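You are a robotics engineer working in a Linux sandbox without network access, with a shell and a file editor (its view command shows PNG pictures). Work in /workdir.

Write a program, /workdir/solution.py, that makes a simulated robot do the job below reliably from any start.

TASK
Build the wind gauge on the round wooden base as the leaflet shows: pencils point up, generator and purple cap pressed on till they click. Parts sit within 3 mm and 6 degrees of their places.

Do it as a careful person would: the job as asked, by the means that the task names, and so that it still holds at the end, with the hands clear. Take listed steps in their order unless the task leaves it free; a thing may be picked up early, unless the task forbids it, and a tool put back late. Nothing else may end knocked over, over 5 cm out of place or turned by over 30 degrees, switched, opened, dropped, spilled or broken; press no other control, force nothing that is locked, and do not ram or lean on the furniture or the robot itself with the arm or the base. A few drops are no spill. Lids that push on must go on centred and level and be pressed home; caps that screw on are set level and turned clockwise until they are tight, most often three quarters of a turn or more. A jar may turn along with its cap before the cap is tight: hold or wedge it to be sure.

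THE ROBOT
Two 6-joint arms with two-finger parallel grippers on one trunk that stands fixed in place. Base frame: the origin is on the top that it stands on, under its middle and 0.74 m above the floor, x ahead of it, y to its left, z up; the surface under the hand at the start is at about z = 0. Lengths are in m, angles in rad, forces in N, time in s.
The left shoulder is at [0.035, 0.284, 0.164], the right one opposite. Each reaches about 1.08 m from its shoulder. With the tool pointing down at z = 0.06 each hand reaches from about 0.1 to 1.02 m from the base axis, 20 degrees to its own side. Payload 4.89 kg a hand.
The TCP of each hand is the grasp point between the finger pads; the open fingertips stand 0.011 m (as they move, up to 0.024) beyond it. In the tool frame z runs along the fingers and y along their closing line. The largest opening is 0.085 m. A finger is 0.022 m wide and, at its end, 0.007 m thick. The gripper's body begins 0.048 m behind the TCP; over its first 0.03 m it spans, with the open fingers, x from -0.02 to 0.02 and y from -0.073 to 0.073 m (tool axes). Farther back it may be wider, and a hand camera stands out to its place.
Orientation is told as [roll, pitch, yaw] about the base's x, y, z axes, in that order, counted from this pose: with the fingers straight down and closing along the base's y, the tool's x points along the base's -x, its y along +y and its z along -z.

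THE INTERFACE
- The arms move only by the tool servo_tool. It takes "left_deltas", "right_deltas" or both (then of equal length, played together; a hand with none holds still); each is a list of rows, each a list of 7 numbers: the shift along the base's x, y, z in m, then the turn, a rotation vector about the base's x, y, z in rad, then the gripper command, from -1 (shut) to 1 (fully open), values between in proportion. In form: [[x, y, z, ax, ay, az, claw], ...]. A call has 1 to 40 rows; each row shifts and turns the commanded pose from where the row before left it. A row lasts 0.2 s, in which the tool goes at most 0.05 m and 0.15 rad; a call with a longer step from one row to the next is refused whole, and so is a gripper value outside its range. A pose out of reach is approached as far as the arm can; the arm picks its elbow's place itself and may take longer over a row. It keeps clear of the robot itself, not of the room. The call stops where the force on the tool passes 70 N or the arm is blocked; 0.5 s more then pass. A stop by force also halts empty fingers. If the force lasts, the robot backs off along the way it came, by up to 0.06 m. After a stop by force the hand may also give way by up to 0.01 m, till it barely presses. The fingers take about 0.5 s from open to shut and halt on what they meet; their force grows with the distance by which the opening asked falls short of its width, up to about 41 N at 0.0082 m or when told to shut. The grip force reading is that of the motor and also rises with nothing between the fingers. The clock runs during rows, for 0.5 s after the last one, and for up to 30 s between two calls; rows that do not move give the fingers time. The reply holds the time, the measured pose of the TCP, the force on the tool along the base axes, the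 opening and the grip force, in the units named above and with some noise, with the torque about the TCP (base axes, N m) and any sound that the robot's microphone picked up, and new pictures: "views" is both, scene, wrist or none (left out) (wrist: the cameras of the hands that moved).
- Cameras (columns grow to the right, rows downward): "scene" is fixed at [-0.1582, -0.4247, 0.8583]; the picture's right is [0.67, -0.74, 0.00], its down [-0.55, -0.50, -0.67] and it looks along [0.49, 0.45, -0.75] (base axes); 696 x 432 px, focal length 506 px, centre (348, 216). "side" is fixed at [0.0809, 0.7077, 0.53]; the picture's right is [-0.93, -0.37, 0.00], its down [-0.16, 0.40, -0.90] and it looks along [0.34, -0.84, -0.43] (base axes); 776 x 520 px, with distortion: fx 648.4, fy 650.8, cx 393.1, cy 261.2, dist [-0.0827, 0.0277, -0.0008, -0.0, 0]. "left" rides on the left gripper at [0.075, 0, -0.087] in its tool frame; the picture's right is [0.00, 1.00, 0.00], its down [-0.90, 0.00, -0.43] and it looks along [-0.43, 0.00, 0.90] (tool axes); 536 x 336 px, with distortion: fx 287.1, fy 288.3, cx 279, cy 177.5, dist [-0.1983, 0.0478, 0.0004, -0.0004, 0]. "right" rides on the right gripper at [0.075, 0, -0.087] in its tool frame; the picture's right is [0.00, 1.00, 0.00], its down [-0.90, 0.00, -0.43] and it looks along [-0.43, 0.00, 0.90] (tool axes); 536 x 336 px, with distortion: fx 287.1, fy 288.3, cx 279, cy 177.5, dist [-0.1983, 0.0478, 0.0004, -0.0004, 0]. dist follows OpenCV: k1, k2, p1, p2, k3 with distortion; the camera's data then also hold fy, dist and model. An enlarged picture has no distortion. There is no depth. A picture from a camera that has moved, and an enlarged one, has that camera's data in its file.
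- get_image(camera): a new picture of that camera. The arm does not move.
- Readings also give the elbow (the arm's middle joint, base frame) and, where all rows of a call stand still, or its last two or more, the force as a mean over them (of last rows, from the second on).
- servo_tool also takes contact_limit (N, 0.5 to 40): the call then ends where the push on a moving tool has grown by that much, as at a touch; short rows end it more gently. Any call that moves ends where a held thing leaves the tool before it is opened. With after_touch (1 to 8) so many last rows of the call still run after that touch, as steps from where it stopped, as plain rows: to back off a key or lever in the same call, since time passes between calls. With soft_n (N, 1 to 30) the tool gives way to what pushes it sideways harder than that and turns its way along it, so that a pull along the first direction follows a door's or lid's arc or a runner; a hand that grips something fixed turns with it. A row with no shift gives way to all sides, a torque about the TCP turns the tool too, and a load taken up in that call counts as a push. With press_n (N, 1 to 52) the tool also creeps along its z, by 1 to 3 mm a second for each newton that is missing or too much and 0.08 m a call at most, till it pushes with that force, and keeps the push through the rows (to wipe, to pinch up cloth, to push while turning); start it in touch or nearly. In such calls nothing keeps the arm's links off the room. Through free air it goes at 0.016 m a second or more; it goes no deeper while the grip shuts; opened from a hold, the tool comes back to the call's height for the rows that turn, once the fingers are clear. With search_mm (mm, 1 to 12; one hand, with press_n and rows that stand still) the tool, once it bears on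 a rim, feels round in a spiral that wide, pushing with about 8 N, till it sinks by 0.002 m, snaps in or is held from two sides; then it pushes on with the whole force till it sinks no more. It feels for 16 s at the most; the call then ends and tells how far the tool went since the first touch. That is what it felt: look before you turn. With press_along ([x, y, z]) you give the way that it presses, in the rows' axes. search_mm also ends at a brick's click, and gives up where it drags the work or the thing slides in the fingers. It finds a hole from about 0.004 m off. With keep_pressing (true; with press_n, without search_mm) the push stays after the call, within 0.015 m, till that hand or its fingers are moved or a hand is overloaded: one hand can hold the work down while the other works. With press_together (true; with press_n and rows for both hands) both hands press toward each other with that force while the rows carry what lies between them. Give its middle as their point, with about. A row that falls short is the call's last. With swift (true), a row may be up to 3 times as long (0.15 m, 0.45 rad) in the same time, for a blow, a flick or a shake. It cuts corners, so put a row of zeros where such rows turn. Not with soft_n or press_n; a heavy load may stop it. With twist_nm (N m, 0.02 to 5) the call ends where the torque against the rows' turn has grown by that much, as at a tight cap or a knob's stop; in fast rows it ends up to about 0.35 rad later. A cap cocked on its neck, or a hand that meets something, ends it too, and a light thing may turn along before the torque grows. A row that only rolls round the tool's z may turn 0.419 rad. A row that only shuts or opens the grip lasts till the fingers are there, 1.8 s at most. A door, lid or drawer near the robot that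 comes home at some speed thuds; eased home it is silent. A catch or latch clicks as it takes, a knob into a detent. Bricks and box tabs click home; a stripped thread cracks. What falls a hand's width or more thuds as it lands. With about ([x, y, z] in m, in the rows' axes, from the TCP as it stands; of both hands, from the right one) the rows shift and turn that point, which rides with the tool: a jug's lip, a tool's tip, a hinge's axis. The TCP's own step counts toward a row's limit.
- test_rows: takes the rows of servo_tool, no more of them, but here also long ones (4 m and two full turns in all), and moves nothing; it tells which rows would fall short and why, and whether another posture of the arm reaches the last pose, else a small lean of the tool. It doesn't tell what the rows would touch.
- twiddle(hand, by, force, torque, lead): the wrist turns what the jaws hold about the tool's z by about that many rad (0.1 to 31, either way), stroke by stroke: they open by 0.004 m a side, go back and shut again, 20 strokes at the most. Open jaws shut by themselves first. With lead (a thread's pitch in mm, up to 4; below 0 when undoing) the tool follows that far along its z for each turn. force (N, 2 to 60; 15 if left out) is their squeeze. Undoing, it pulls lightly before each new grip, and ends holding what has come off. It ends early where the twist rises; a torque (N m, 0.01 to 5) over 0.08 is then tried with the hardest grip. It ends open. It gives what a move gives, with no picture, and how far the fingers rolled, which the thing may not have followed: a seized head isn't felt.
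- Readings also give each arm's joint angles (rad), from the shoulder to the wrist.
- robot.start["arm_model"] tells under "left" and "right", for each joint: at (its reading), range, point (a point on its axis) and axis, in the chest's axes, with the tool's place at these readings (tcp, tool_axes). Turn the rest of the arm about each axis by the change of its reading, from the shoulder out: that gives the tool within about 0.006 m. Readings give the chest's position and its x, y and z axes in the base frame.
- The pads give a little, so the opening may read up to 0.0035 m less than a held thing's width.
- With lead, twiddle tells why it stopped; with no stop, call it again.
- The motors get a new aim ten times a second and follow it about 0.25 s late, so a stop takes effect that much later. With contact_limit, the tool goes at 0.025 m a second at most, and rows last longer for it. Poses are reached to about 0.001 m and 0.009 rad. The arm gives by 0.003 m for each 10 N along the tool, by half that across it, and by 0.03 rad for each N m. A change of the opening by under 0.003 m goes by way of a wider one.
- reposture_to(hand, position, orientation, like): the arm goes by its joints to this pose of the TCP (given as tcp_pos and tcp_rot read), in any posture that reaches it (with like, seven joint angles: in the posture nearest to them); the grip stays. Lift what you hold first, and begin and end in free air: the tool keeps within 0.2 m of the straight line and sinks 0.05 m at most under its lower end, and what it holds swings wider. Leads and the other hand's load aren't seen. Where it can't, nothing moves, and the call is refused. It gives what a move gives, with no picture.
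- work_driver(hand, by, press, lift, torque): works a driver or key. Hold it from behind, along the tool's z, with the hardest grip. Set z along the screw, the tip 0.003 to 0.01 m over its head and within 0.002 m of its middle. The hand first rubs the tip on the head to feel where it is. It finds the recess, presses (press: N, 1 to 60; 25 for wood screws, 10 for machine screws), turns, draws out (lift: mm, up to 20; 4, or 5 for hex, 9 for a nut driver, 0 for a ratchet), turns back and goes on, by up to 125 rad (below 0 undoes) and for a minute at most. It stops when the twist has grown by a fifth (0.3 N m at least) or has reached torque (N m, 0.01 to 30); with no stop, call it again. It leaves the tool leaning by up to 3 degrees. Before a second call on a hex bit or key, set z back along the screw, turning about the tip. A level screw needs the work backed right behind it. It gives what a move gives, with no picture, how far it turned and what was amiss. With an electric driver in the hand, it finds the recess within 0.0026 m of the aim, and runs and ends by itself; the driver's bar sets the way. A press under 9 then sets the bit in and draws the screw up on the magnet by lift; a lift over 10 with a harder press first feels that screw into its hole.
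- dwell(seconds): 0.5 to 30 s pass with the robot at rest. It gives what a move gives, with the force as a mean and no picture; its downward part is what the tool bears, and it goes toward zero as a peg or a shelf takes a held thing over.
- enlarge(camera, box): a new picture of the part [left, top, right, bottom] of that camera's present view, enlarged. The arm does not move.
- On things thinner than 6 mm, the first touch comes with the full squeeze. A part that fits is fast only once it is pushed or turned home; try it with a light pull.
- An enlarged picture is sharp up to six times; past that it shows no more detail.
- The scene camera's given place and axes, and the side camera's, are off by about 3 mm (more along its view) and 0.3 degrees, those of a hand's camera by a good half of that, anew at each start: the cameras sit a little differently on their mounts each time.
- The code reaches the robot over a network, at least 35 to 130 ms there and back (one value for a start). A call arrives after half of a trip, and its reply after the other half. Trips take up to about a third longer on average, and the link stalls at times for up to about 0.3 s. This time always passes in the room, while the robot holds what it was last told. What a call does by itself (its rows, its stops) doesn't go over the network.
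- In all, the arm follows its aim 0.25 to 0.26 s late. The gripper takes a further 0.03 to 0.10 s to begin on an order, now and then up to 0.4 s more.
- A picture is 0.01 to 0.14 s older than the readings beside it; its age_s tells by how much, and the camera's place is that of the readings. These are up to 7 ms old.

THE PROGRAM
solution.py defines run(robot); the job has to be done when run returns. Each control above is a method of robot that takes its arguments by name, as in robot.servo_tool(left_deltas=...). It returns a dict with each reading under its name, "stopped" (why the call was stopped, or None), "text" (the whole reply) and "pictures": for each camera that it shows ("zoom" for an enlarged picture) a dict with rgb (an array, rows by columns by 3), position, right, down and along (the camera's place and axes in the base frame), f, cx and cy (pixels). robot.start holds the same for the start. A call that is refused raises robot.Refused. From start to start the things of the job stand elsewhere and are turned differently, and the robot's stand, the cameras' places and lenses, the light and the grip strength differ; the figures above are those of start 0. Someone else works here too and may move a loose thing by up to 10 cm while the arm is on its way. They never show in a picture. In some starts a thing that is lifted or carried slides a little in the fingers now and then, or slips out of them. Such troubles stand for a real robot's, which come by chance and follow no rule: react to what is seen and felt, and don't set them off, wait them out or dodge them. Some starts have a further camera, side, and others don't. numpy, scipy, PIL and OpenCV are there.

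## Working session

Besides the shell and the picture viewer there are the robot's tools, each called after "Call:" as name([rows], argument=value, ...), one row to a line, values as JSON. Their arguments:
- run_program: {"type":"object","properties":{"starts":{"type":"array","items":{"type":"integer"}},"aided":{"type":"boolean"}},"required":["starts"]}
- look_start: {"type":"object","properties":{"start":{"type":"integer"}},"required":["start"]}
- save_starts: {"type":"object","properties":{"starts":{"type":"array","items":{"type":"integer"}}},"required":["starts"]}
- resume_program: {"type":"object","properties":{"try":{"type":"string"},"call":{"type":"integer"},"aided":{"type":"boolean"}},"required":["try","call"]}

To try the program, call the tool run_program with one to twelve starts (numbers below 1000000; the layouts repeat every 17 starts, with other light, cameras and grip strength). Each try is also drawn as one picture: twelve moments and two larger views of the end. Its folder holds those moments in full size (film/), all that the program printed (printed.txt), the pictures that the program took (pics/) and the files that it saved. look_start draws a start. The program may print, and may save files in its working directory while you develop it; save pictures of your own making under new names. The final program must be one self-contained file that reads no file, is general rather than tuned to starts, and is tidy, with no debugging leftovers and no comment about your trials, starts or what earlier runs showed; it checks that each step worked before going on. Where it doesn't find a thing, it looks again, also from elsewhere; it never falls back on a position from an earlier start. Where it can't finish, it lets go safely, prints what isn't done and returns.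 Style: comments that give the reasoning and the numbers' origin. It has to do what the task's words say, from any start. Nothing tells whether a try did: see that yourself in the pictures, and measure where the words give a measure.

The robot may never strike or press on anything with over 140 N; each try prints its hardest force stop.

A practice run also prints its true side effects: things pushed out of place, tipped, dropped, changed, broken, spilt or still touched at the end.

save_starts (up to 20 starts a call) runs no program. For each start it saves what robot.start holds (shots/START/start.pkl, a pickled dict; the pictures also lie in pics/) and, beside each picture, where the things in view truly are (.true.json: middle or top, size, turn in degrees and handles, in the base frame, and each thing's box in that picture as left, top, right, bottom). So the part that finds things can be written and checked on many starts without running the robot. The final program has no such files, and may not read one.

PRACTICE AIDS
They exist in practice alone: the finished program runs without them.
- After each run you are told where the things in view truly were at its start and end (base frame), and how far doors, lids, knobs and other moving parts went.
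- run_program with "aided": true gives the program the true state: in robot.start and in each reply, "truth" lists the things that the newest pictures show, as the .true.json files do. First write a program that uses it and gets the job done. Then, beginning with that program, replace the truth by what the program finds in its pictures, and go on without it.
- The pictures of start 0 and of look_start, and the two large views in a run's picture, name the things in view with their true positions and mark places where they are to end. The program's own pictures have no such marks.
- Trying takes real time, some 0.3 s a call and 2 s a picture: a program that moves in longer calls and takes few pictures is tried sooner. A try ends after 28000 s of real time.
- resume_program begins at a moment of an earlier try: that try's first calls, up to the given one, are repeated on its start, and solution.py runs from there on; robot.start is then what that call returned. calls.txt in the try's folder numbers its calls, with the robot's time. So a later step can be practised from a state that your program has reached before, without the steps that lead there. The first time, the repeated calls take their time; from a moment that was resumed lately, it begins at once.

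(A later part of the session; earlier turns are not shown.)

```bash
cd /workdir && cat src/60_eyes.py
```

```text
# --------------------------------------------------------------------------------------------
# Looking

def ways_at(*tilts):
    return [slanted(tilt, bearing) for tilt in tilts for bearing in range(0, 360 if tilt else 1, 30)]


class Eyes:
    """Takes the hand cameras to where they see best, and measures things in their pictures."""

    def __init__(self, rig):
        self.rig, self.world = rig, rig.world
        self.recent = []  # the wide pictures of the present search
        self.blanks = []  # spots that caught the eye, but where no part was found

    def face(self, spot, ways, distances, dislike, hands=HANDS, busy=None):
        """Bring a camera to see a spot from one of the ways, and return its hand.

        dislike(way, camera pose) is a cost. If the other arm is busy, it stays where it is, and
        room is left for the postures that it is to take.
        """
        rig, options = self.rig, []
        choices = list(itertools.product(ways, distances, np.arange(8) * 45 * DEG))
        obstacles = rig.obstacles()
        for hand in hands:
            tools = np.array([rig.aim(hand, spot, *choice) for choice in choices])
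            postures = rig.arms[hand].joints(tools)
            gaps = rig.clearance(hand, postures, obstacles, busy)
            for index in np.flatnonzero(gaps > rig.MARGIN):
                posture, camera = postures[index], tools[index] @ rig.mounts[hand]
                cost = effort(posture - rig.posture(hand)) + rig.strain(hand, posture) + dislike(choices[index][0], camera)
                options.append((cost, hand, posture, [(camera[:3, 3], spot)]))
        for _, hand, posture, sights in sorted(options, key=lambda option: option[0])[:30]:
            blocked = rig.sight_gap(hand, [posture], sights, Arm.INNER)[0] < 0
            still = None if busy is None else other(hand)
            aside = rig.posture(still) if still else rig.aside(other(hand), [posture], sights)
            with suppress(Setback):
                if aside is not None and not blocked and rig.travel({other(hand): aside, hand: posture}, still):
                    rig.rest()
                    return hand
        raise Setback("no camera can get a view of that spot")

    def close_up(self, things, seen_from, margin, zone=None, hands=HANDS, busy=None):
        """A picture of things (or of what of them is in a zone), from another way than the given views'."""
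        points = np.concatenate([thing.points() for thing in things])
        normals = np.concatenate([thing.normals() for thing in things])
        if zone is not None:
            inside = length(points - zone[0]) < zone[1]
            points, normals = points[inside], normals[inside]
        spot, radius = (points.min(0) + points.max(0)) / 2, length(np.ptp(points, axis=0)) / 2
        some = slice(None, None, len(points) // 120 + 1)
        blockers = self.world.near(spot, 0.1)
        fixed = [self.rig.outline(hand) for hand in HANDS if hand not in hands]

        @lru_cache(None)
        def dislike_way(*way):
            eye = spot + 0.2 * np.array(way)
            shown = in_sight((points + 0.5 * MM * normals)[some], eye, fixed, blockers)
            shown &= Boxes([self.world.mat()]).free_share(points[some] + 2 * MM * Z, eye) == 1
            area = np.mean(shown * np.maximum(normals[some] @ way, 0))
            # Most edges stand upright, and those tell nothing new from the opposite side.
            alike = [4 * (sight @ way) ** 2 + 3 * (unit(np.cross(Z, sight)) @ unit(np.cross(Z, way))) ** 2
                     for sight in (unit(view.eye - spot) for view in seen_from)]
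            return -3 * np.log(area + 0.01) + max(alike, default=0)

        def dislike(way, camera):
            return dislike_way(*way) + 6 * length(camera[:3, 3] - spot)

        hand = self.face(spot, ways_at(0, 30, 50, 68), (0.17, 0.22, 0.3), dislike, hands, busy)
        return self.rig.snap(hand, points_round(spot, 0.8 * radius + margin))

    def refit(self, thing, views, reach, *firmnesses):
        """Correct a thing's pose by the views. Returns how well each of them bears it out."""
        blockers = self.world.near(thing.middle, 0.12, [thing])
        # Where few edges show, quite another pose may meet them as well: a looser fit has to do better.
        fits = [(1.5 * MM, firmnesses[0] + stiffness(0.75 * MM, DEG)), *((reach, each) for each in firmnesses)]
        poses = [fit(thing.shape, thing.pose, views, *each, blockers) for each in fits]
        pose = poses[np.argmax([evidence(thing.shape, pose, views, blockers) - 4 * rank ** 2
                                for rank, pose in enumerate(poses)])]
        thing.pose = thing.kind.aligned(pose, thing.pose)
        return [each.mean() if len(each) > 10 else np.nan for each in support(thing.shape, pose, views, blockers)]

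    # The base

    def start_pictures(self):
        """The start's pictures; and then, if more are wanted, those of the hands as they turn."""
        yield self.rig.robot.start["pictures"].values()
        for angle, hand in itertools.product((50, -100, 50), HANDS):
            self.rig.glide(hand, self.rig.pose(hand) @ turn(Z, angle * DEG), 0.025)
            yield self.rig.robot.get_image(camera=hand)["pictures"].values()

    def find_base(self):
        """Find the tower's base, and with it the room."""
        for pictures in self.start_pictures():
            for spot in base_sightings(pictures)[:3]:
                self.world.foot = spot
                with suppress(Setback):
                    view = self.rig.snap(self.face(spot, ways_at(0, 15), (0.38,), lambda *_: 0), points_round(spot, 0.09))
                    base = recognise(BASE, "wood", [view], spot, self.world)
                    # The leaflet shows the base with one socket ahead; only then do the stops fit it.
                    pose = BASE.aligned(base.pose, turn(Z, -90 * DEG))
                    base = Thing(BASE, shift(*pose[:2, 3], MAT_TOP) @ turn(Z, heading(pose[:3, 0])))
                    if likeness(base, view, ()) > 0.25 and self.calibrate(base) > 0.55:
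                        self.world.furnish(base)
                        return base
        raise Setback("the wooden base is nowhere to be seen")

    def calibrate(self, base):
        """Measure the base together with the errors of both cameras' mounts. Tells how well all agree."""
        spot, views = carry(base.pose, (0, 0, 0.025)), []
        self.world.foot = spot * (1, 1, 0)

        def alike(_, camera):
            return 3 * max([(np.trace(camera[:3, :3].T @ view.camera[:3, :3]) + 1) / 4
                            for view in views if view.hand == hand], default=0)

        # Near and far views part a camera's shift from its tilt; slanted ones tell its depth.
        for hand in HANDS:
            for tilts, distances in ((0, 15), (0.38,)), ((45,), (0.25, 0.29)), ((0, 15), (0.2, 0.23)), ((45,), (0.25, 0.29)):
                self.face(spot, ways_at(*tilts), distances, alike, [hand])
                views.append(self.rig.snap(hand, points_round(spot, 0.055)))
        base.pose, self.rig.mount_errors = calibrate(base.shape, base.pose, views)
        return min(each.mean() for each in support(base.shape, base.pose, views))

    def find_leaflet(self):
        """Measure where the leaflet stands. Failing that, all of its possible places stay barred."""
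        spot = self.world.foot + (0.24, 0, 0.12)
        spots = np.concatenate([np.linspace(spot + rise - 0.3 * Y, spot + rise + 0.3 * Y, 7)
                                for rise in np.outer((-1, 0, 1), (0.07, 0, 0.12))])
        ways = [slanted(tilt, bearing) for tilt in (35, 45, 55) for bearing in (165, 180, 195)]
        with suppress(Setback):
            hand = self.face(spot, ways, (0.42, 0.48), lambda _, camera: -in_field(camera, spots).sum() / 2)
            score, pose = leaflet_sighting(self.rig.snap(hand), self.world.foot)
            if score > 0.7:  # a clear view gives over 0.9
                self.world.leaflet = pose @ LEAFLET[0], LEAFLET[1]

    # The loose parts

    def update(self, part, views, likely):
        """Recognise a known part anew. Tells whether the views show it; a single one may have it in the shade."""
        others = copy(self.world)
        others.things = [thing for thing in self.world.things if thing is not part]
        found = recognise(part.kind, part.colour, views, part.middle, others, [part.pose, *likely])
        part.pose, part.evidence = found.pose, found.evidence
        scores = [likeness(part, view, others.near(part.middle, 0.1)) for view in views]
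        return not mean_of_known(scores) < (0.4 if len(views) == 1 else 0.5)

    def inspect(self, part):
        """Measure a loose part in two close-ups, which are returned, and make sure of what lies round it."""
        self.recent, views, earlier = [], [], part.pose
        for margin in 0.02, 0.01:
            views.insert(0, self.close_up([part], views, margin))
            if not self.update(part, views, [earlier] * (len(views) - 1)):
                self.world.forget(part)
                raise Setback(f"the {part.kind.name} is not where it was seen")
            self.review(views[0].hand, part.middle, part)
        return views

    def identify(self, hand, spot, colours, likely=()):
        """Enlarge a spot, and enter the part of one of the colours that shows there. Returns it, or None."""
        world, radius = self.world, max(length(KIT[colour][0].shape.half) for colour in colours)
        zoom = self.rig.snap(hand, points_round(spot, 1.2 * radius + 0.015))
        others = [view for view in self.recent if view.shows(points_round(spot, 0.02)).all()
                  and angle_between(view.eye - spot, zoom.eye - spot) > 12 * DEG]
        views = [zoom, *sorted(others, key=lambda view: length(view.eye - spot))[:2]]
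        if colours == ("yellow",):
            likely = [*likely, *(thing.pose for thing in world.near(spot, 0.06) if thing.kind is HOLDER)]
        found = [recognise(KIT[colour][0], colour, views, spot, world, likely) for colour in colours]
        for part in sorted(found, key=lambda part: -part.evidence):
            twins = [twin for twin in world.loose(part.colour)
                     if length(twin.middle - part.middle) < 1.8 * part.shape.half.min()]
            if twins:  # it was known already, but its pose left some of it unexplained
                self.update(twins[0], views, [part.pose])
                return twins[0]
            # The mat's lines and rim can pass for a grey part, with evidence of up to about 70.
            needed = 0 if part.colour not in GREYS else 40 if world.shortage(part.colour) > 0 else 75
            if part.evidence > needed and likeness(part, zoom, world.near(spot, 0.1)) > 0.55:
                weakest = min(world.loose(part.colour), key=lambda each: each.evidence, default=part)
                if world.shortage(part.colour) <= 0 and weakest.evidence < needed:
                    world.things.remove(weakest)
                world.things.append(part)
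                return part
        return None

    def review(self, hand, around=None, spare=None):
        """Bring what is known of the loose parts up to date with a wide picture, which is returned.

        This may be limited to the surroundings of a spot, and may spare a part.
        """
        world, view, tried = self.world, self.rig.snap(hand), []
        self.recent.append(view)

        def matters(spot):
            return in_plan(view.camera, spot[None])[0] and (around is None or length(spot - around) < 0.13)

        def is_new(spot, colours):
            spots = tried + ([] if any(world.shortage(colour) > 0 for colour in colours) else self.blanks)
            return all(length(spot - each) > 0.012 for each in spots)

        for part in world.loose():
            if part is not spare and matters(part.middle):
                if likeness(part, view, world.near(part.middle, 0.1, [part])) < 0.4:
                    world.forget(part)
                    self.identify(hand, part.middle, (part.colour,), [part.pose])
        while news := [stray for stray in strays(view, world) if matters(stray[0]) and is_new(*stray)]:
            tried.append(news[0][0])
            if not self.identify(hand, *news[0]):
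                self.blanks.append(tried[-1])
        return view

    def scan(self, spots, until=lambda: False):
        """Review the bench from above, place by place, until all the spots have shown or all is well."""
        self.recent = []
        while len(spots) and not until():
            crowd = length(spots[:, None] - spots) < 0.11
            aimed = crowd[np.argmax(crowd.sum(1) + 30 * length(spots - spots.mean(0)))]
            middle = spots[aimed].mean(0)

            def uncovered(_, camera):  # by chance, a second scan looks from elsewhere
                return self.rig.random.random() / 2 - in_plan(camera, spots).sum() / 30

            with suppress(Setback):
                view = self.review(self.face(middle, ways_at(0, 25), (0.34,), uncovered))
                spots = spots[~(view.shows(spots) & in_plan(view.camera, spots))]
            away = length(spots - middle)
            spots = spots[away > max(0.04, away.min(initial=1))]

    def search(self):
        """Look for the missing parts: round where they were seen last, then all over, twice."""
        world, spots = self.world, self.world.work_area()
        for colour, around in list(world.last_seen.items()):
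            self.scan(spots[length((spots - around)[:, :2]) < 0.14], lambda: world.shortage(colour) <= 0)
        world.last_seen = {}
        for _ in range(2):
            self.scan(spots, lambda: max(map(world.shortage, KIT)) <= 0)


def mean_of_known(scores):
    return np.nan if np.isnan(scores).all() else np.nanmean(scores)


def in_field(camera, spots):
    """Which spots a hand camera sees well: clear of the picture's rim and of the fingers."""
    local = carry(inverse(camera), spots)
    x, y = local[:, :2].T / np.maximum(local[:, 2], 0.01)
    return (np.abs(x) < 0.8) & (y > -0.48) & (y < 0.12)


def in_plan(camera, spots):
    """Which spots of the bench it sees so, and not too flatly."""
    return in_field(camera, spots) & (unit(camera[:3, 3] - spots)[:, 2] > 0.7)


def points_round(spot, radius):
    return spot + radius * np.r_[np.eye(3), -np.eye(3)]
```

```bash
cd /workdir && cat src/70_work.py src/80_run.py
```

```text
# --------------------------------------------------------------------------------------------
# The work

HOVER = 0.014  # how far over the mouth of its seat a part is held while the hand takes aim


@dataclass(eq=False)
class Step:
    """One part's place, given in the frame of the part that carries it."""
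    title: str
    colour: str
    carrier: "Step"
    place: np.ndarray
    travel: float  # from where the part begins to go in, down to its seat
    clicks: bool = False
    part: Thing = None  # once it is in place

    @property
    def kind(self):
        return KIT[self.colour][0]

    @property
    def seat(self):
        return self.carrier.part.pose @ self.place

    def miss(self, part):
        """How far a part is off its seat: sideways, in height and in angle."""
        off = inverse(self.seat) @ self.kind.aligned(part.pose, self.seat)
        return length(off[:2, 3]), off[2, 3], length(difference(np.eye(4), off)[3:])

    def is_met_by(self, part):
        """Whether a part sits in the seat.

        The height tells that best, for the part can get so low nowhere else. A scoop sags by 4 degrees.
        """
        aside, height, angle = self.miss(part)
        return aside < 4 * MM and abs(height) < 1.8 * MM and angle < 8 * DEG


def leaflet_steps(base):
    """The leaflet's steps in their order. The heights follow from the parts' sizes."""
    foot = Step("base", "wood", None, np.eye(4), 0, part=base)
    pencils = [Step(f"pencil {i + 1}", "yellow", foot, shift(*post * MM, 12 * MM), 20 * MM)
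               for i, post in enumerate(POSTS)]
    sleeves = [Step(f"sleeve {i + 1}", "green", pencil, shift(z=20 * MM), 68 * MM)
               for i, pencil in enumerate(pencils)]
    deck = Step("deck", "blue", foot, shift(z=72 * MM), 28 * MM)
    generator = Step("generator", "metal", deck, shift(z=8 * MM), 12 * MM, clicks=True)
    hub = Step("hub", "orange", generator, shift(z=27.5 * MM), 35 * MM)
    scoops = [Step(f"scoop {i + 1}", "white" if i else "red", hub,
                   turn(Z, i * 90 * DEG) @ shift(8.3 * MM, 0, 10 * MM), 14 * MM) for i in range(4)]
    disc = Step("disc", "black", generator, shift(z=44.5 * MM), 18 * MM)
    cap = Step("cap", "purple", generator, shift(z=52.5 * MM), 10 * MM, clicks=True)
    return [*pencils, *sleeves, deck, generator, hub, *scoops, disc, cap]


class Builder:
    ATTEMPTS = 25  # at one piece of work

    def __init__(self, robot):
        self.world = World()
        self.rig = Rig(robot, self.world)
        self.eyes = Eyes(self.rig)
        self.steps = []
        self.loosened = 0  # how often, for the present step
        # A picture that shows nothing of what is sought can make the arithmetic fail.
        self.setbacks = Setback, robot.Refused, ValueError, cv2.error

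    # Picking up

    def choose(self, step):
        """A loose part for the step, its close-ups, and the holds that take it to its seat.

        There are no holds if the part is in its seat already.
        """
        self.eyes.search()
        parts = sorted(self.world.loose(step.colour), key=lambda part: length(part.middle - step.seat[:3, 3]))
        for part in parts:
            views = self.eyes.inspect(part)
            if length(part.middle - self.world.open_seat.middle) < part.radius:
                self.remeasure(step.carrier, views)
            if step.is_met_by(part):
                return part, views, []
            if holds := plan_grips(self.rig, part, step.seat)[1]:
                return part, views, holds
        if not parts:
            raise Setback(f"there is no {step.kind.name} to be seen")
        self.loosen(parts[-1], views)
        raise Setback(f"the {step.kind.name} had to be moved to get a grip on it")

    def loosen(self, part, views):
        """Make a part easier to get at: lay it down anew in the open, or push it out of its corner."""
        rig, distance = self.rig, PUSHES[self.loosened % len(PUSHES)]
        self.loosened += 1
        if hold := plan_stopover(rig, part):
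            self.pick(part, hold, views)
            self.put_down(hold.hand)
        elif push := plan_push(rig, part, distance):
            hand, start, end = push
            rig.mark_tried(hand, start)
            rig.order_fingers(hand, 0)
            rig.go(hand, shift(z=0.08) @ start, [start, end])
            ahead = unit(difference(start, end)[:3])
            if rig.feel_to(hand, start):
                rig.feel_to(hand, end, 0.002)
                part.pose = moved(part.pose, ahead * max(distance - difference(rig.pose(hand), end)[:3] @ ahead, 0))
            rig.glide(hand, moved(rig.pose(hand), -3 * MM * ahead))
            self.let_go(hand, 0)

    def close_on(self, part, hold):
        """Bring the open fingers round a part and shut them."""
        rig, hand = self.rig, hold.hand
        tool = part.kind.aligned(part.pose, hold.part) @ hold.in_part
        rig.order_fingers(hand, hold.opening)
        if rig.glide(hand, tool @ shift(z=-0.03), wait=2, contact_limit=5) or not rig.feel_to(hand, tool):
            rig.withdraw(hand, -tool[:3, 2])
            raise Setback(f"the fingers met something on the way to the {part.kind.name}")
        rig.trim(hand, tool, -tool[:3, 2], tool[:3, 3], 0.7 * MM)
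        rig.squeeze(hand, hold.grip.width)
        if not max(hold.grip.width - 4 * MM, 0.75 * hold.grip.width) < rig.opening(hand) < hold.grip.width + 2 * MM:
            self.let_go(hand, hold.opening)
            raise Setback(f"the fingers did not close on the {part.kind.name} as planned")
        # The pads centre what they grip.
        held = inverse(rig.pose(hand)) @ part.kind.aligned(part.pose, hold.part)
        rig.loads[hand] = part, shift(y=-(held @ hold.grip.pinch.pose)[1, 3]) @ held

    def pick(self, part, hold, views):
        rig, hand = self.rig, hold.hand
        rig.mark_tried(hand, hold.tool)
        rig.go(hand, hold.tool @ shift(z=-hold.standoff), [hold.tool])
        rig.rest()
        last_look = rig.snap(hand, part.corners(0.006))
        if self.eyes.refit(part, [last_look, *views], 3 * MM, stiffness(2 * MM, 3 * DEG))[0] < 0.4:
            raise Setback(f"the {part.kind.name} has been moved")
        self.close_on(part, hold)
        if not rig.feel_to(hand, shift(z=0.012) @ rig.pose(hand)):
            self.let_go(hand, hold.opening)
            raise Setback(f"the {part.kind.name} is caught")
        rig.withdraw(hand, Z)

    def let_go(self, hand, opening):
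        self.rig.loads[hand] = None
        self.rig.set_fingers(hand, opening)
        self.rig.withdraw(hand, -self.rig.pose(hand)[:3, 2], 0.03)
        self.rig.order_fingers(hand, self.rig.IDLE_OPENING)

    def measure_held(self, hand, views):
        """Find how the part sits in the fingers now. Tells whether it shows there."""
        self.rig.rest()  # the fingers take a moment to shut after a slip
        self.rig.check_load(hand)
        part, tool = self.rig.loads[hand][0], self.rig.pose(hand)
        # It can slide and turn between the pads, but hardly against them; only a bowl rolls any way.
        firmnesses = [stiffness((6 * MM, 0.5 * MM, 6 * MM), (DEG, 8 * DEG, DEG), tool[:3, :3])]
        firmnesses += [stiffness(6 * MM, 8 * DEG)] if part.kind is SCOOP else []
        shows = mean_of_known(self.eyes.refit(part, views, 18 * MM, *firmnesses)) > 0.55
        if shows:
            self.rig.loads[hand] = part, inverse(tool) @ part.pose
        part.pose = tool @ self.rig.loads[hand][1]
        return shows

    def both_views(self, part, margin):
        self.rig.rest()
        return [self.rig.snap(hand, part.corners(margin)) for hand in HANDS]

    def hand_over(self, part, give, take):
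        rig = self.rig
        postures = {give.hand: rig.arms[give.hand].joints(give.part @ inverse(rig.loads[give.hand][1]))[0],
                    take.hand: rig.arms[take.hand].joints(take.tool @ shift(z=-take.standoff))[0]}
        if np.isnan(list(postures.values())).any() or not rig.travel(postures):
            raise Setback("the hands cannot meet")
        if not self.measure_held(give.hand, self.both_views(part, 0.012)):
            raise Setback(f"the {part.kind.name} does not show in the fingers")
        self.close_on(part, take)
        self.let_go(give.hand, give.opening)

    def put_down(self, hand):
        """Lay what a hand holds on a free spot of the mat."""
        rig, (part, held) = self.rig, self.rig.loads[hand]
        points = np.r_[carry(held, part.shape.points), gripper_points(rig.opening(hand) + 0.012)][::10]
        tool = landing(part, held, rig.opening(hand))[1]
        tools = np.array([shift(*spot) @ turn(Z, yaw * DEG) @ tool
                          for spot in self.world.free_spots() for yaw in range(0, 360, 30)])
        postures, obstacles = rig.arms[hand].joints(tools), rig.obstacles()
        room = np.minimum(rig.clearance(hand, postures, obstacles, at_work=True), [
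            obstacles.distance(carry(each, points)).min() for each in tools])
        # Half-way between the arms, either can take it up again.
        costs = rig.strain(hand, postures) - 100 * np.minimum(room, 0.03) + 3 * np.abs(tools[:, 1, 3])
        for tool in tools[np.argsort(costs)[:20]]:
            if rig.try_to_go(hand, shift(z=0.05 + part.radius) @ tool, [tool]):
                rig.feel_to(hand, shift(z=0.008) @ tool)
                rig.press(hand, -Z, 2, 0.03)
                self.let_go(hand, rig.opening(hand) + 0.012)
                return
        raise Setback(f"there is no place to lay the {part.kind.name} down")

    def free_hands(self):
        """Leave both hands empty and in the clear."""
        rig = self.rig
        for hand in HANDS:
            if rig.clearance(hand, rig.posture(hand), rig.obstacles())[0] < rig.LEAST / 2:
                rig.withdraw(hand, Z)
        for hand in HANDS:
            if rig.loads[hand]:
                self.put_down(hand)
            rig.order_fingers(hand, rig.IDLE_OPENING)

    # Putting in place

    def over_seat(self, step, hand, like, height):
        """The tool's pose with its part at a height over the seat."""
        return moved(step.kind.aligned(step.seat, like), height * step.seat[:3, 2]) @ inverse(self.rig.loads[hand][1])

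    def way_in_and_out(self, step, hand):
        """The arm's postures on the way down to the seat, and on the way back from it."""
        poses = [self.over_seat(step, hand, self.rig.loads[hand][0].pose, height)
                 for height in np.linspace(step.travel + HOVER, 0, 3)]
        postures = self.rig.arms[hand].joints(poses + [poses[-1] @ shift(z=-0.06)])
        return np.r_[[self.rig.posture(hand)], postures[~np.isnan(postures[:, 0])]]

    def bring(self, step, hold):
        """Carry the part to just over where it begins to go in."""
        rig, hand = self.rig, hold.hand
        poses = [self.over_seat(step, hand, hold.part, step.travel + more) for more in np.arange(1, 8) * HOVER]
        gaps = rig.clearance(hand, rig.arms[hand].joints(poses), rig.obstacles())
        rig.go(hand, poses[np.argmax(np.minimum(gaps, 3 * rig.LEAST))], [poses[0]])
        if not rig.feel_to(hand, poses[0], 0.005):
            raise Setback(f"the {step.kind.name} met something over its place")

    def remeasure(self, step, views):
        """Measure a part of the tower anew; what it carries goes along with it."""
        part, before = step.part, step.part.pose
        turns = (0.5 * DEG, 0.5 * DEG, 5 * DEG if part.kind is HUB else 0.5 * DEG)  # the hub can spin
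        scores = self.eyes.refit(part, views, 2 * MM, stiffness((0.5 * MM, 0.5 * MM, 0.1 * MM), turns))
        # Much of the generator is hidden, so that only the other parts can tell of a knock.
        if mean_of_known(scores) < 0.55 and part.kind is not GENERATOR:
            part.pose = before
            self.eyes.refit(part, views, 15 * MM, stiffness((5 * MM, 5 * MM, MM), (2 * DEG, 2 * DEG, 15 * DEG)))
            around = self.world.near(part.middle, 0.1, [part])
            if step in self.steps and mean_of_known([likeness(part, view, around) for view in views]) < 0.3:
                for each in self.borne_by(step):
                    self.world.forget(each.part)
                    each.part = None
                raise Setback(f"the {part.kind.name} is no longer in its place")
        for each in self.borne_by(step)[1:]:
            each.part.pose = part.pose @ inverse(before) @ each.part.pose

    def borne_by(self, step):
        """A step, and all the steps done whose parts rest on its part."""
        return [step] + [borne for each in self.steps if each.carrier is step and each.part
                         for borne in self.borne_by(each)]

    def take_aim(self, step, hand):
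        """Measure the held part and what carries it, both in the same pictures. Tells whether the part shows."""
        rig, (part, _) = self.rig, self.rig.loads[hand]
        carrier, mouth = step.carrier.part, carry(step.seat, (0, 0, step.travel))
        zone = (mouth + part.middle) / 2, length(mouth - part.middle) / 2 + max(part.radius, 0.02)
        rig.rest()
        views = [rig.snap(hand, np.r_[part.corners(0.008), points_round(mouth, 0.015)])]
        busy = self.way_in_and_out(step, hand)
        with suppress(Setback):  # one view is less sure, but the part is lowered gently
            views.append(self.eyes.close_up([part, carrier], views, 0.008, zone, [other(hand)], busy))
        if not self.measure_held(hand, views):
            return False
        self.remeasure(step.carrier, views)
        return True

    def insert(self, step, hand):
        """Lower the part into its seat, or else take it up again. Tells whether it is seated."""
        rig, (part, _) = self.rig, self.rig.loads[hand]
        down, clicks = -step.seat[:3, 2], rig.clicks

        def over(height):
            return self.over_seat(step, hand, part.pose, height)

        rig.make_room(hand, self.way_in_and_out(step, hand))
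        rig.feel_to(hand, over(step.travel + 4 * MM))
        rig.trim(hand, over(0), down, carry(step.seat, (0, 0, step.travel)), 0.25 * MM)
        if step.travel > 0.025:
            rig.feel_to(hand, over(3 * MM), 0.003)
        # The force rises by steps, each only after a look has shown that the part is in line.
        for force in (4, 10, 18, 28, 40) if step.clicks else (4, 8, 14):
            rig.press(hand, down, force, step.miss(part)[1] + 3 * MM)
            if rig.clicks == clicks or not step.clicks:
                self.measure_held(hand, self.both_views(part, 0.01))
            if rig.clicks > clicks and step.clicks:
                rig.press(hand, down, max(force, 15), 2 * MM)  # right home
                return True
            aside, height, angle = step.miss(part)
            if aside > 2 * MM or angle > 7 * DEG or not -2.5 * MM < height < step.travel * (1.2 if force < 14 else 0.5):
                break
            if not step.clicks and (step.is_met_by(part) or force == 14):
                return True
        rig.glide(hand, moved(rig.pose(hand), down * (height - step.travel - 1.5 * HOVER)), 0.004)
        return False

    def check(self, step, part):
        """Measure a part that the hand has left in its seat."""
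        views = self.both_views(part, 0.012)
        self.remeasure(step.carrier, views)
        shows = mean_of_known(self.eyes.refit(part, views, 5 * MM, stiffness(3 * MM, 3 * DEG))) > 0.55
        if step.clicks and not (shows and step.is_met_by(part)):
            part.pose = step.seat  # it was heard to click, and a pull would take the tower apart
        elif not (shows and step.is_met_by(part)):
            raise Setback(f"the {part.kind.name} does not show in its place")

    def attempt(self):
        """Put the next part in its place."""
        step = self.steps_left()[0]
        self.world.open_seat = Thing(step.kind, step.seat, step.colour)
        self.free_hands()
        part, views, holds = self.choose(step)
        if holds:
            self.pick(part, holds[0], views)
            for hold in holds[1:]:
                self.rig.mark_tried(hold.hand, hold.tool)
            if len(holds) > 2:
                self.hand_over(part, *holds[1:3])
            hand = holds[-1].hand
            self.bring(step, holds[-1])
            if not any(self.take_aim(step, hand) and self.insert(step, hand) for _ in range(3)):
                raise Setback(f"the {part.kind.name} does not go in")
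            self.let_go(hand, holds[-1].opening)
            self.check(step, part)
        part.pose, part.loose, step.part = part.kind.aligned(part.pose, step.seat), False, part

    # The whole job

    def survey(self):
        self.steps = leaflet_steps(self.eyes.find_base())
        self.eyes.find_leaflet()
        self.eyes.scan(self.world.work_area())
        self.eyes.search()
        self.world.unseen = []

    def steps_left(self):
        return [step for step in self.steps if not step.part]

    def persist(self, title, work):
        """Try a piece of work until it is done. Tells whether it is."""
        self.rig.tried, self.loosened = {hand: [] for hand in HANDS}, 0
        for _ in range(self.ATTEMPTS):
            try:
                work()
                return True
            except self.setbacks as setback:
                print(f"{title}: {setback}")
        return False

    def stand_back(self):
        """Leave the hands empty and well above the bench."""
        rig = self.rig
        self.free_hands()
        for hand in HANDS:
            if not any(rig.travel({hand: posture, other(hand): rig.posture(other(hand))})
                       for posture in rig.retreats(hand, rig.posture(hand))[:5]):
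                rig.withdraw(hand, Z)


def run(robot):
    builder = Builder(robot)
    if not builder.persist("survey", builder.survey):
        print("Nothing is done: the wooden base was not found.")
        return
    for _ in range(2 * len(builder.steps)):  # a step has to be done again if its part comes out
        if not builder.steps_left() or not builder.persist(builder.steps_left()[0].title, builder.attempt):
            break
    builder.persist("standing back", builder.stand_back)
    left = [step.title for step in builder.steps_left()]
    print(f"Not done: {', '.join(left)}." if left else "The wind gauge is built.")
```

```bash
cd /workdir && cat dev/e_yel.py && cat dev/harness.py && cat dev/t_full.py && cat dev/build.sh
```

```text
from ld import *
import ld,re
part=int(sys.argv[1])
_s=ld.support
for f in sorted(glob.glob('/workdir/runs/0[23][08]_start*/log.txt'))[part::2]:
    if '/020_' in f: continue
    for l in open(f):
        m=re.match(r'\s+(rec\d+_\d+_yellow) .* tilt(\d+) ev(-?\d+) like\[(.*?)\] err([\d.]+)',l)
        if not m or int(m[3])<0: continue
        lk=float(m[4].split()[0]); true=float(m[5])<6
        if true and int(m[2])<20 and np.random.rand()>0.15: continue
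        if not true and not lk>0.5: continue
        kind,colour,views,spot,world,likely=load(f[:-7]+m[1]+'.pkl'); world.open_seat=None
        ld.support=lambda sh,p,v,b=(),w=False:_s(sh,p,v,b,True)
        th=recognise(kind,colour,views,spot,world,likely); bl=world.near(spot,0.1)
        print(f[-19:-8],m[1],'TRUE' if true else 'false','tilt',m[2],'old',m[3],lk,'new',round(th.evidence),round(float(likeness(th,views[0],bl)),2),np.round(th.middle*1000-world.foot*1000),flush=True)

import pickle,time,sys,io,traceback,os
LOG=open('log.txt','w',buffering=1)
def log(*a): print(*a,file=LOG)
np.set_printoptions(precision=2,suppress=True,linewidth=200)
KINDS={k.name:k for k in [BASE,SOCKETS,HOLDER,PEG,STAND,STOPS,*[v[0] for v in KIT.values()]]}
class Proxy:
    def __init__(s,robot,n0=0): s._r=robot; s.start=robot.start; s.Refused=robot.Refused; s.n=n0; s.pics=0; s.t=0; s.truth={}; s.seen={}
    def __getattr__(s,name):
        f=getattr(s._r,name)
        def call(**kw):
            t=time.time(); r=f(**kw); s.t+=time.time()-t
            s.n+=1
            if name=='enlarge': s.pics+=1; s.truth=r.get('truth'); s.seen.update({(t['name'],tuple(t['centre'])):t for t in s.truth or [] if 'centre' in t})
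            elif name=='servo_tool':
                h='left' if 'left_deltas' in kw else 'right'; rows=np.array(kw[h+'_deltas'])
                o={k:v for k,v in kw.items() if 'deltas' not in k and k!='press_along'}
                log(f"   #{s.n} t{r['time']} {h[0]} {len(rows)}r d{rows[:,:3].sum(0)*1000} c{rows[-1,6]:.2f} {o} -> {np.array(r[h+'_tcp_pos'])*1000} F{r.get(h+'_mean force',r[h+'_ft_force'])} op{r[h+'_opening']*1000:.1f}",r['stopped'] or '')
            if 'text' in r and name!='enlarge':
                extra=[l for l in r['text'].split('\n') if not l.startswith(('time','left_','right_','chest','left joints','right joints','truth'))]
                if extra: log('      TEXT',extra,[k for k in r if not k.startswith(('left','right','chest')) and k not in('time','text','pictures','stopped','truth')])
            return r
        return call
class Pk(pickle.Pickler):
    def persistent_id(s,o):
        if isinstance(o,Kind): return ('k',o.name)
        if isinstance(o,Shape): return ('s',[k.name for k in KINDS.values() if k.shape is o][0])
        if isinstance(o,Proxy): return ('r',0)
        if isinstance(o,type) and o.__name__ in globals() and globals()[o.__name__] is o and o.__module__==Kind.__module__: return ('c',o.__name__)
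def save(obj,path):
    with open(path,'wb') as f: Pk(f).dump(obj)
def load(path,robot=None):
    class U(pickle.Unpickler):
        def persistent_load(s,p): return {'k':lambda:KINDS[p[1]],'s':lambda:KINDS[p[1]].shape,'r':lambda:robot,'c':lambda:globals()[p[1]]}[p[0]]()
    return U(open(path,'rb')).load()
View.__getstate__=lambda s:{k:(np.uint8(v) if k=='rgb' else v) for k,v in s.__dict__.items() if k in('rgb','hand','arms','told','camera','focal','centre')}
View.__setstate__=lambda s,d:s.__dict__.update({**d,'rgb':np.float32(d['rgb'])})
def d6(a,b): d=difference(a,b); return np.r_[d[:3]/MM,d[3:]/DEG]
def overlay(view,shape,pose,blockers):
    pts,tg=view.edges_of(shape,pose,blockers); img=cv2.resize(np.uint8(view.rgb),None,fx=2,fy=2,interpolation=cv2.INTER_CUBIC)
    if len(pts):
        for p,q in zip(view.project(carry(pose,pts))[0],support(shape,pose,[view],blockers)[0]):
            cv2.circle(img,tuple(np.int32(((p+0.5)*2-0.5)*16)),14,(255,0,255) if q<0.4 else (0,255,0),-1,cv2.LINE_AA,4)
    return img
CUR={}
def wrap(cls,name,after=None,before=None):
    f=getattr(cls,name)
    def g(s,*a,**k):
        if before: before(s,*a,**k)
        else: log(' >',name)
        r=f(s,*a,**k)
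        if after: after(r,s,*a,**k)
        return r
    setattr(cls,name,g)
def _refit(r,s,thing,views,*a,**k):
    n=CUR['robot'].n; CUR['k']=CUR.get('k',0)+1; tag=f"fit{n:03d}_{CUR['k']}_{thing.kind.name}"
    log(f"   {tag} moved{d6(CUR['p'],thing.pose)} at{thing.pose[:3,3]*1000} tilt{np.degrees(angle_between(thing.pose[:3,2],Z)):.1f} sc{np.array(r)}")
    bl=s.world.near(thing.middle,0.12,[thing])
    cv2.imwrite(tag+'.jpg',np.hstack([cv2.resize(overlay(v,thing.shape,thing.pose,bl),(804,498),interpolation=cv2.INTER_AREA) for v in views])[...,::-1])
    save((thing.kind,CUR['p'],thing.pose,views,a,k,bl),tag+'.pkl')
wrap(Eyes,'refit',_refit,lambda s,t,*a,**k:CUR.update(p=t.pose))
for _n in ('pick','close_on','let_go','hand_over','bring','take_aim','insert','put_down','loosen'): wrap(Builder,_n)
for _n in ('inspect','scan'): wrap(Eyes,_n)
wrap(Builder,'check',lambda r,s,step,part:log('  CHECK',step.title,d6(step.seat,step.kind.aligned(part.pose,step.seat))))
def _init(s,*a): log('  SETBACK',*a); Exception.__init__(s,*a)
Setback.__init__=_init
def desc(h):
    T=h.tool; return f"{h.hand} w{h.grip.width/MM:.0f} lean{np.degrees(angle_between(T[:3,2],-Z)):.0f} az{np.degrees(heading(T[:3,0])):.0f} tip{carry(h.in_part,[0,0,tip_reach(h.grip.width)])/MM} gap{h.gap/MM:.0f} so{h.standoff} c{h.cost:.1f}+{h.grip.cost(h.depth):.1f}"
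_plan=plan_grips
def plan_grips(*a,**k):
    t=time.time(); c,holds=_plan(*a,**k); log(f' plan {c:.1f} {time.time()-t:.1f}s')
    for h in holds or []: log('    ',desc(h))
    return c,holds

TK={'half pencil':PENCIL,'spacer sleeve':SLEEVE,'tower deck':DECK,'rotor hub':HUB,'wind scoop':SCOOP,'locking disc':DISC,'small generator':GENERATOR,'spindle cap':CAP}
def terr(th,truth):
    c=[np.array(t['centre']) for t in truth if TK.get(t['name']) is th.kind]
    return min([length(carry(p,th.shape.middle)-x) for p in th.pose@th.kind.symmetries for x in c],default=1)*1000
_rec=recognise
def recognise(kind,colour,views,spot,world,likely=()):
    t=time.time(); th=_rec(kind,colour,views,spot,world,likely); ev=th.evidence; bl=world.near(spot,0.1)
    CUR['k']=CUR.get('k',0)+1; tag=f"rec{CUR['robot'].n:03d}_{CUR['k']}_{colour}"
    log(f"   {tag} at{th.middle*1000} tilt{np.degrees(angle_between(th.pose[:3,2],Z)):.0f} ev{ev:.0f} like{np.array([likeness(th,v,bl) for v in views])} err{terr(th,CUR['robot'].seen.values()):.1f} t{time.time()-t:.1f}")
    cv2.imwrite(tag+'.jpg',np.hstack([cv2.resize(overlay(v,th.shape,th.pose,bl),(536,332),interpolation=cv2.INTER_AREA) for v in views])[...,::-1])
    save((kind,colour,views,spot,world,likely),tag+'.pkl')
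    return th

RESUME=''
STOP=15
def ck(b,p):
    s=b.setbacks; b.setbacks=None; b.eyes.recent=[]; save((b,p.start),f'ck_{p.n}.pkl'); b.setbacks=s
def guarded(f,*a):
    try: f(*a)
    except Setback: raise
    except Exception: traceback.print_exc(file=LOG); raise
_print=print
def print(*a,**k):
    if not k: a=[str(a[0])[:60].replace('the ',''),*a[1:]] if ': ' in str(a[0])[:16] else a
    _print(*a,**k)
def run(robot):
    t0=time.time()
    if RESUME:
        p=Proxy(robot,int(RESUME.split('_')[-1][:-4])); b,p.start=load(RESUME,p); b.rig.reading={**b.rig.reading,**robot.start}; b.rig.clicks=0; b.world.open_seat=None; b.setbacks=Setback,robot.Refused,ValueError,cv2.error; CUR['robot']=p
    else:
        p=Proxy(robot); CUR['robot']=p; b=Builder(p)
    w=b.world
    try:
        if not RESUME:
            b.persist('survey',b.survey); log('survey short',{c:w.shortage(c) for c in KIT if w.shortage(c)},[(t.colour,round(terr(t,p.seen.values()))) for t in w.loose() if terr(t,p.seen.values())>3])
        for _ in range(30):
            if not b.steps_left() or b.steps.index(b.steps_left()[0])>=STOP: break
            step=b.steps_left()[0]
            ck(b,p); log('=====',step.title,'call',p.n,'pics',p.pics,'real',round(time.time()-t0),'in calls',round(p.t))
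            if not b.persist(step.title,lambda:guarded(b.attempt)): break
        ck(b,p)
        b.persist('back',lambda:guarded(b.stand_back))
    except Exception: print(traceback.format_exc()[-300:]); traceback.print_exc(file=LOG)
    log('end call',p.n,'pics',p.pics,'real',round(time.time()-t0),'in calls',round(p.t))
    print('done',sum(bool(s.part) for s in b.steps))
#!/bin/bash
# usage: build.sh [dev tail]  -> solution.py ; also lib.py (importable)
cd /workdir; cat src/*.py > dev/lib.py
if [ -n "$1" ]; then cat src/*.py "$@" > solution.py; else cat src/*.py > solution.py; fi
```

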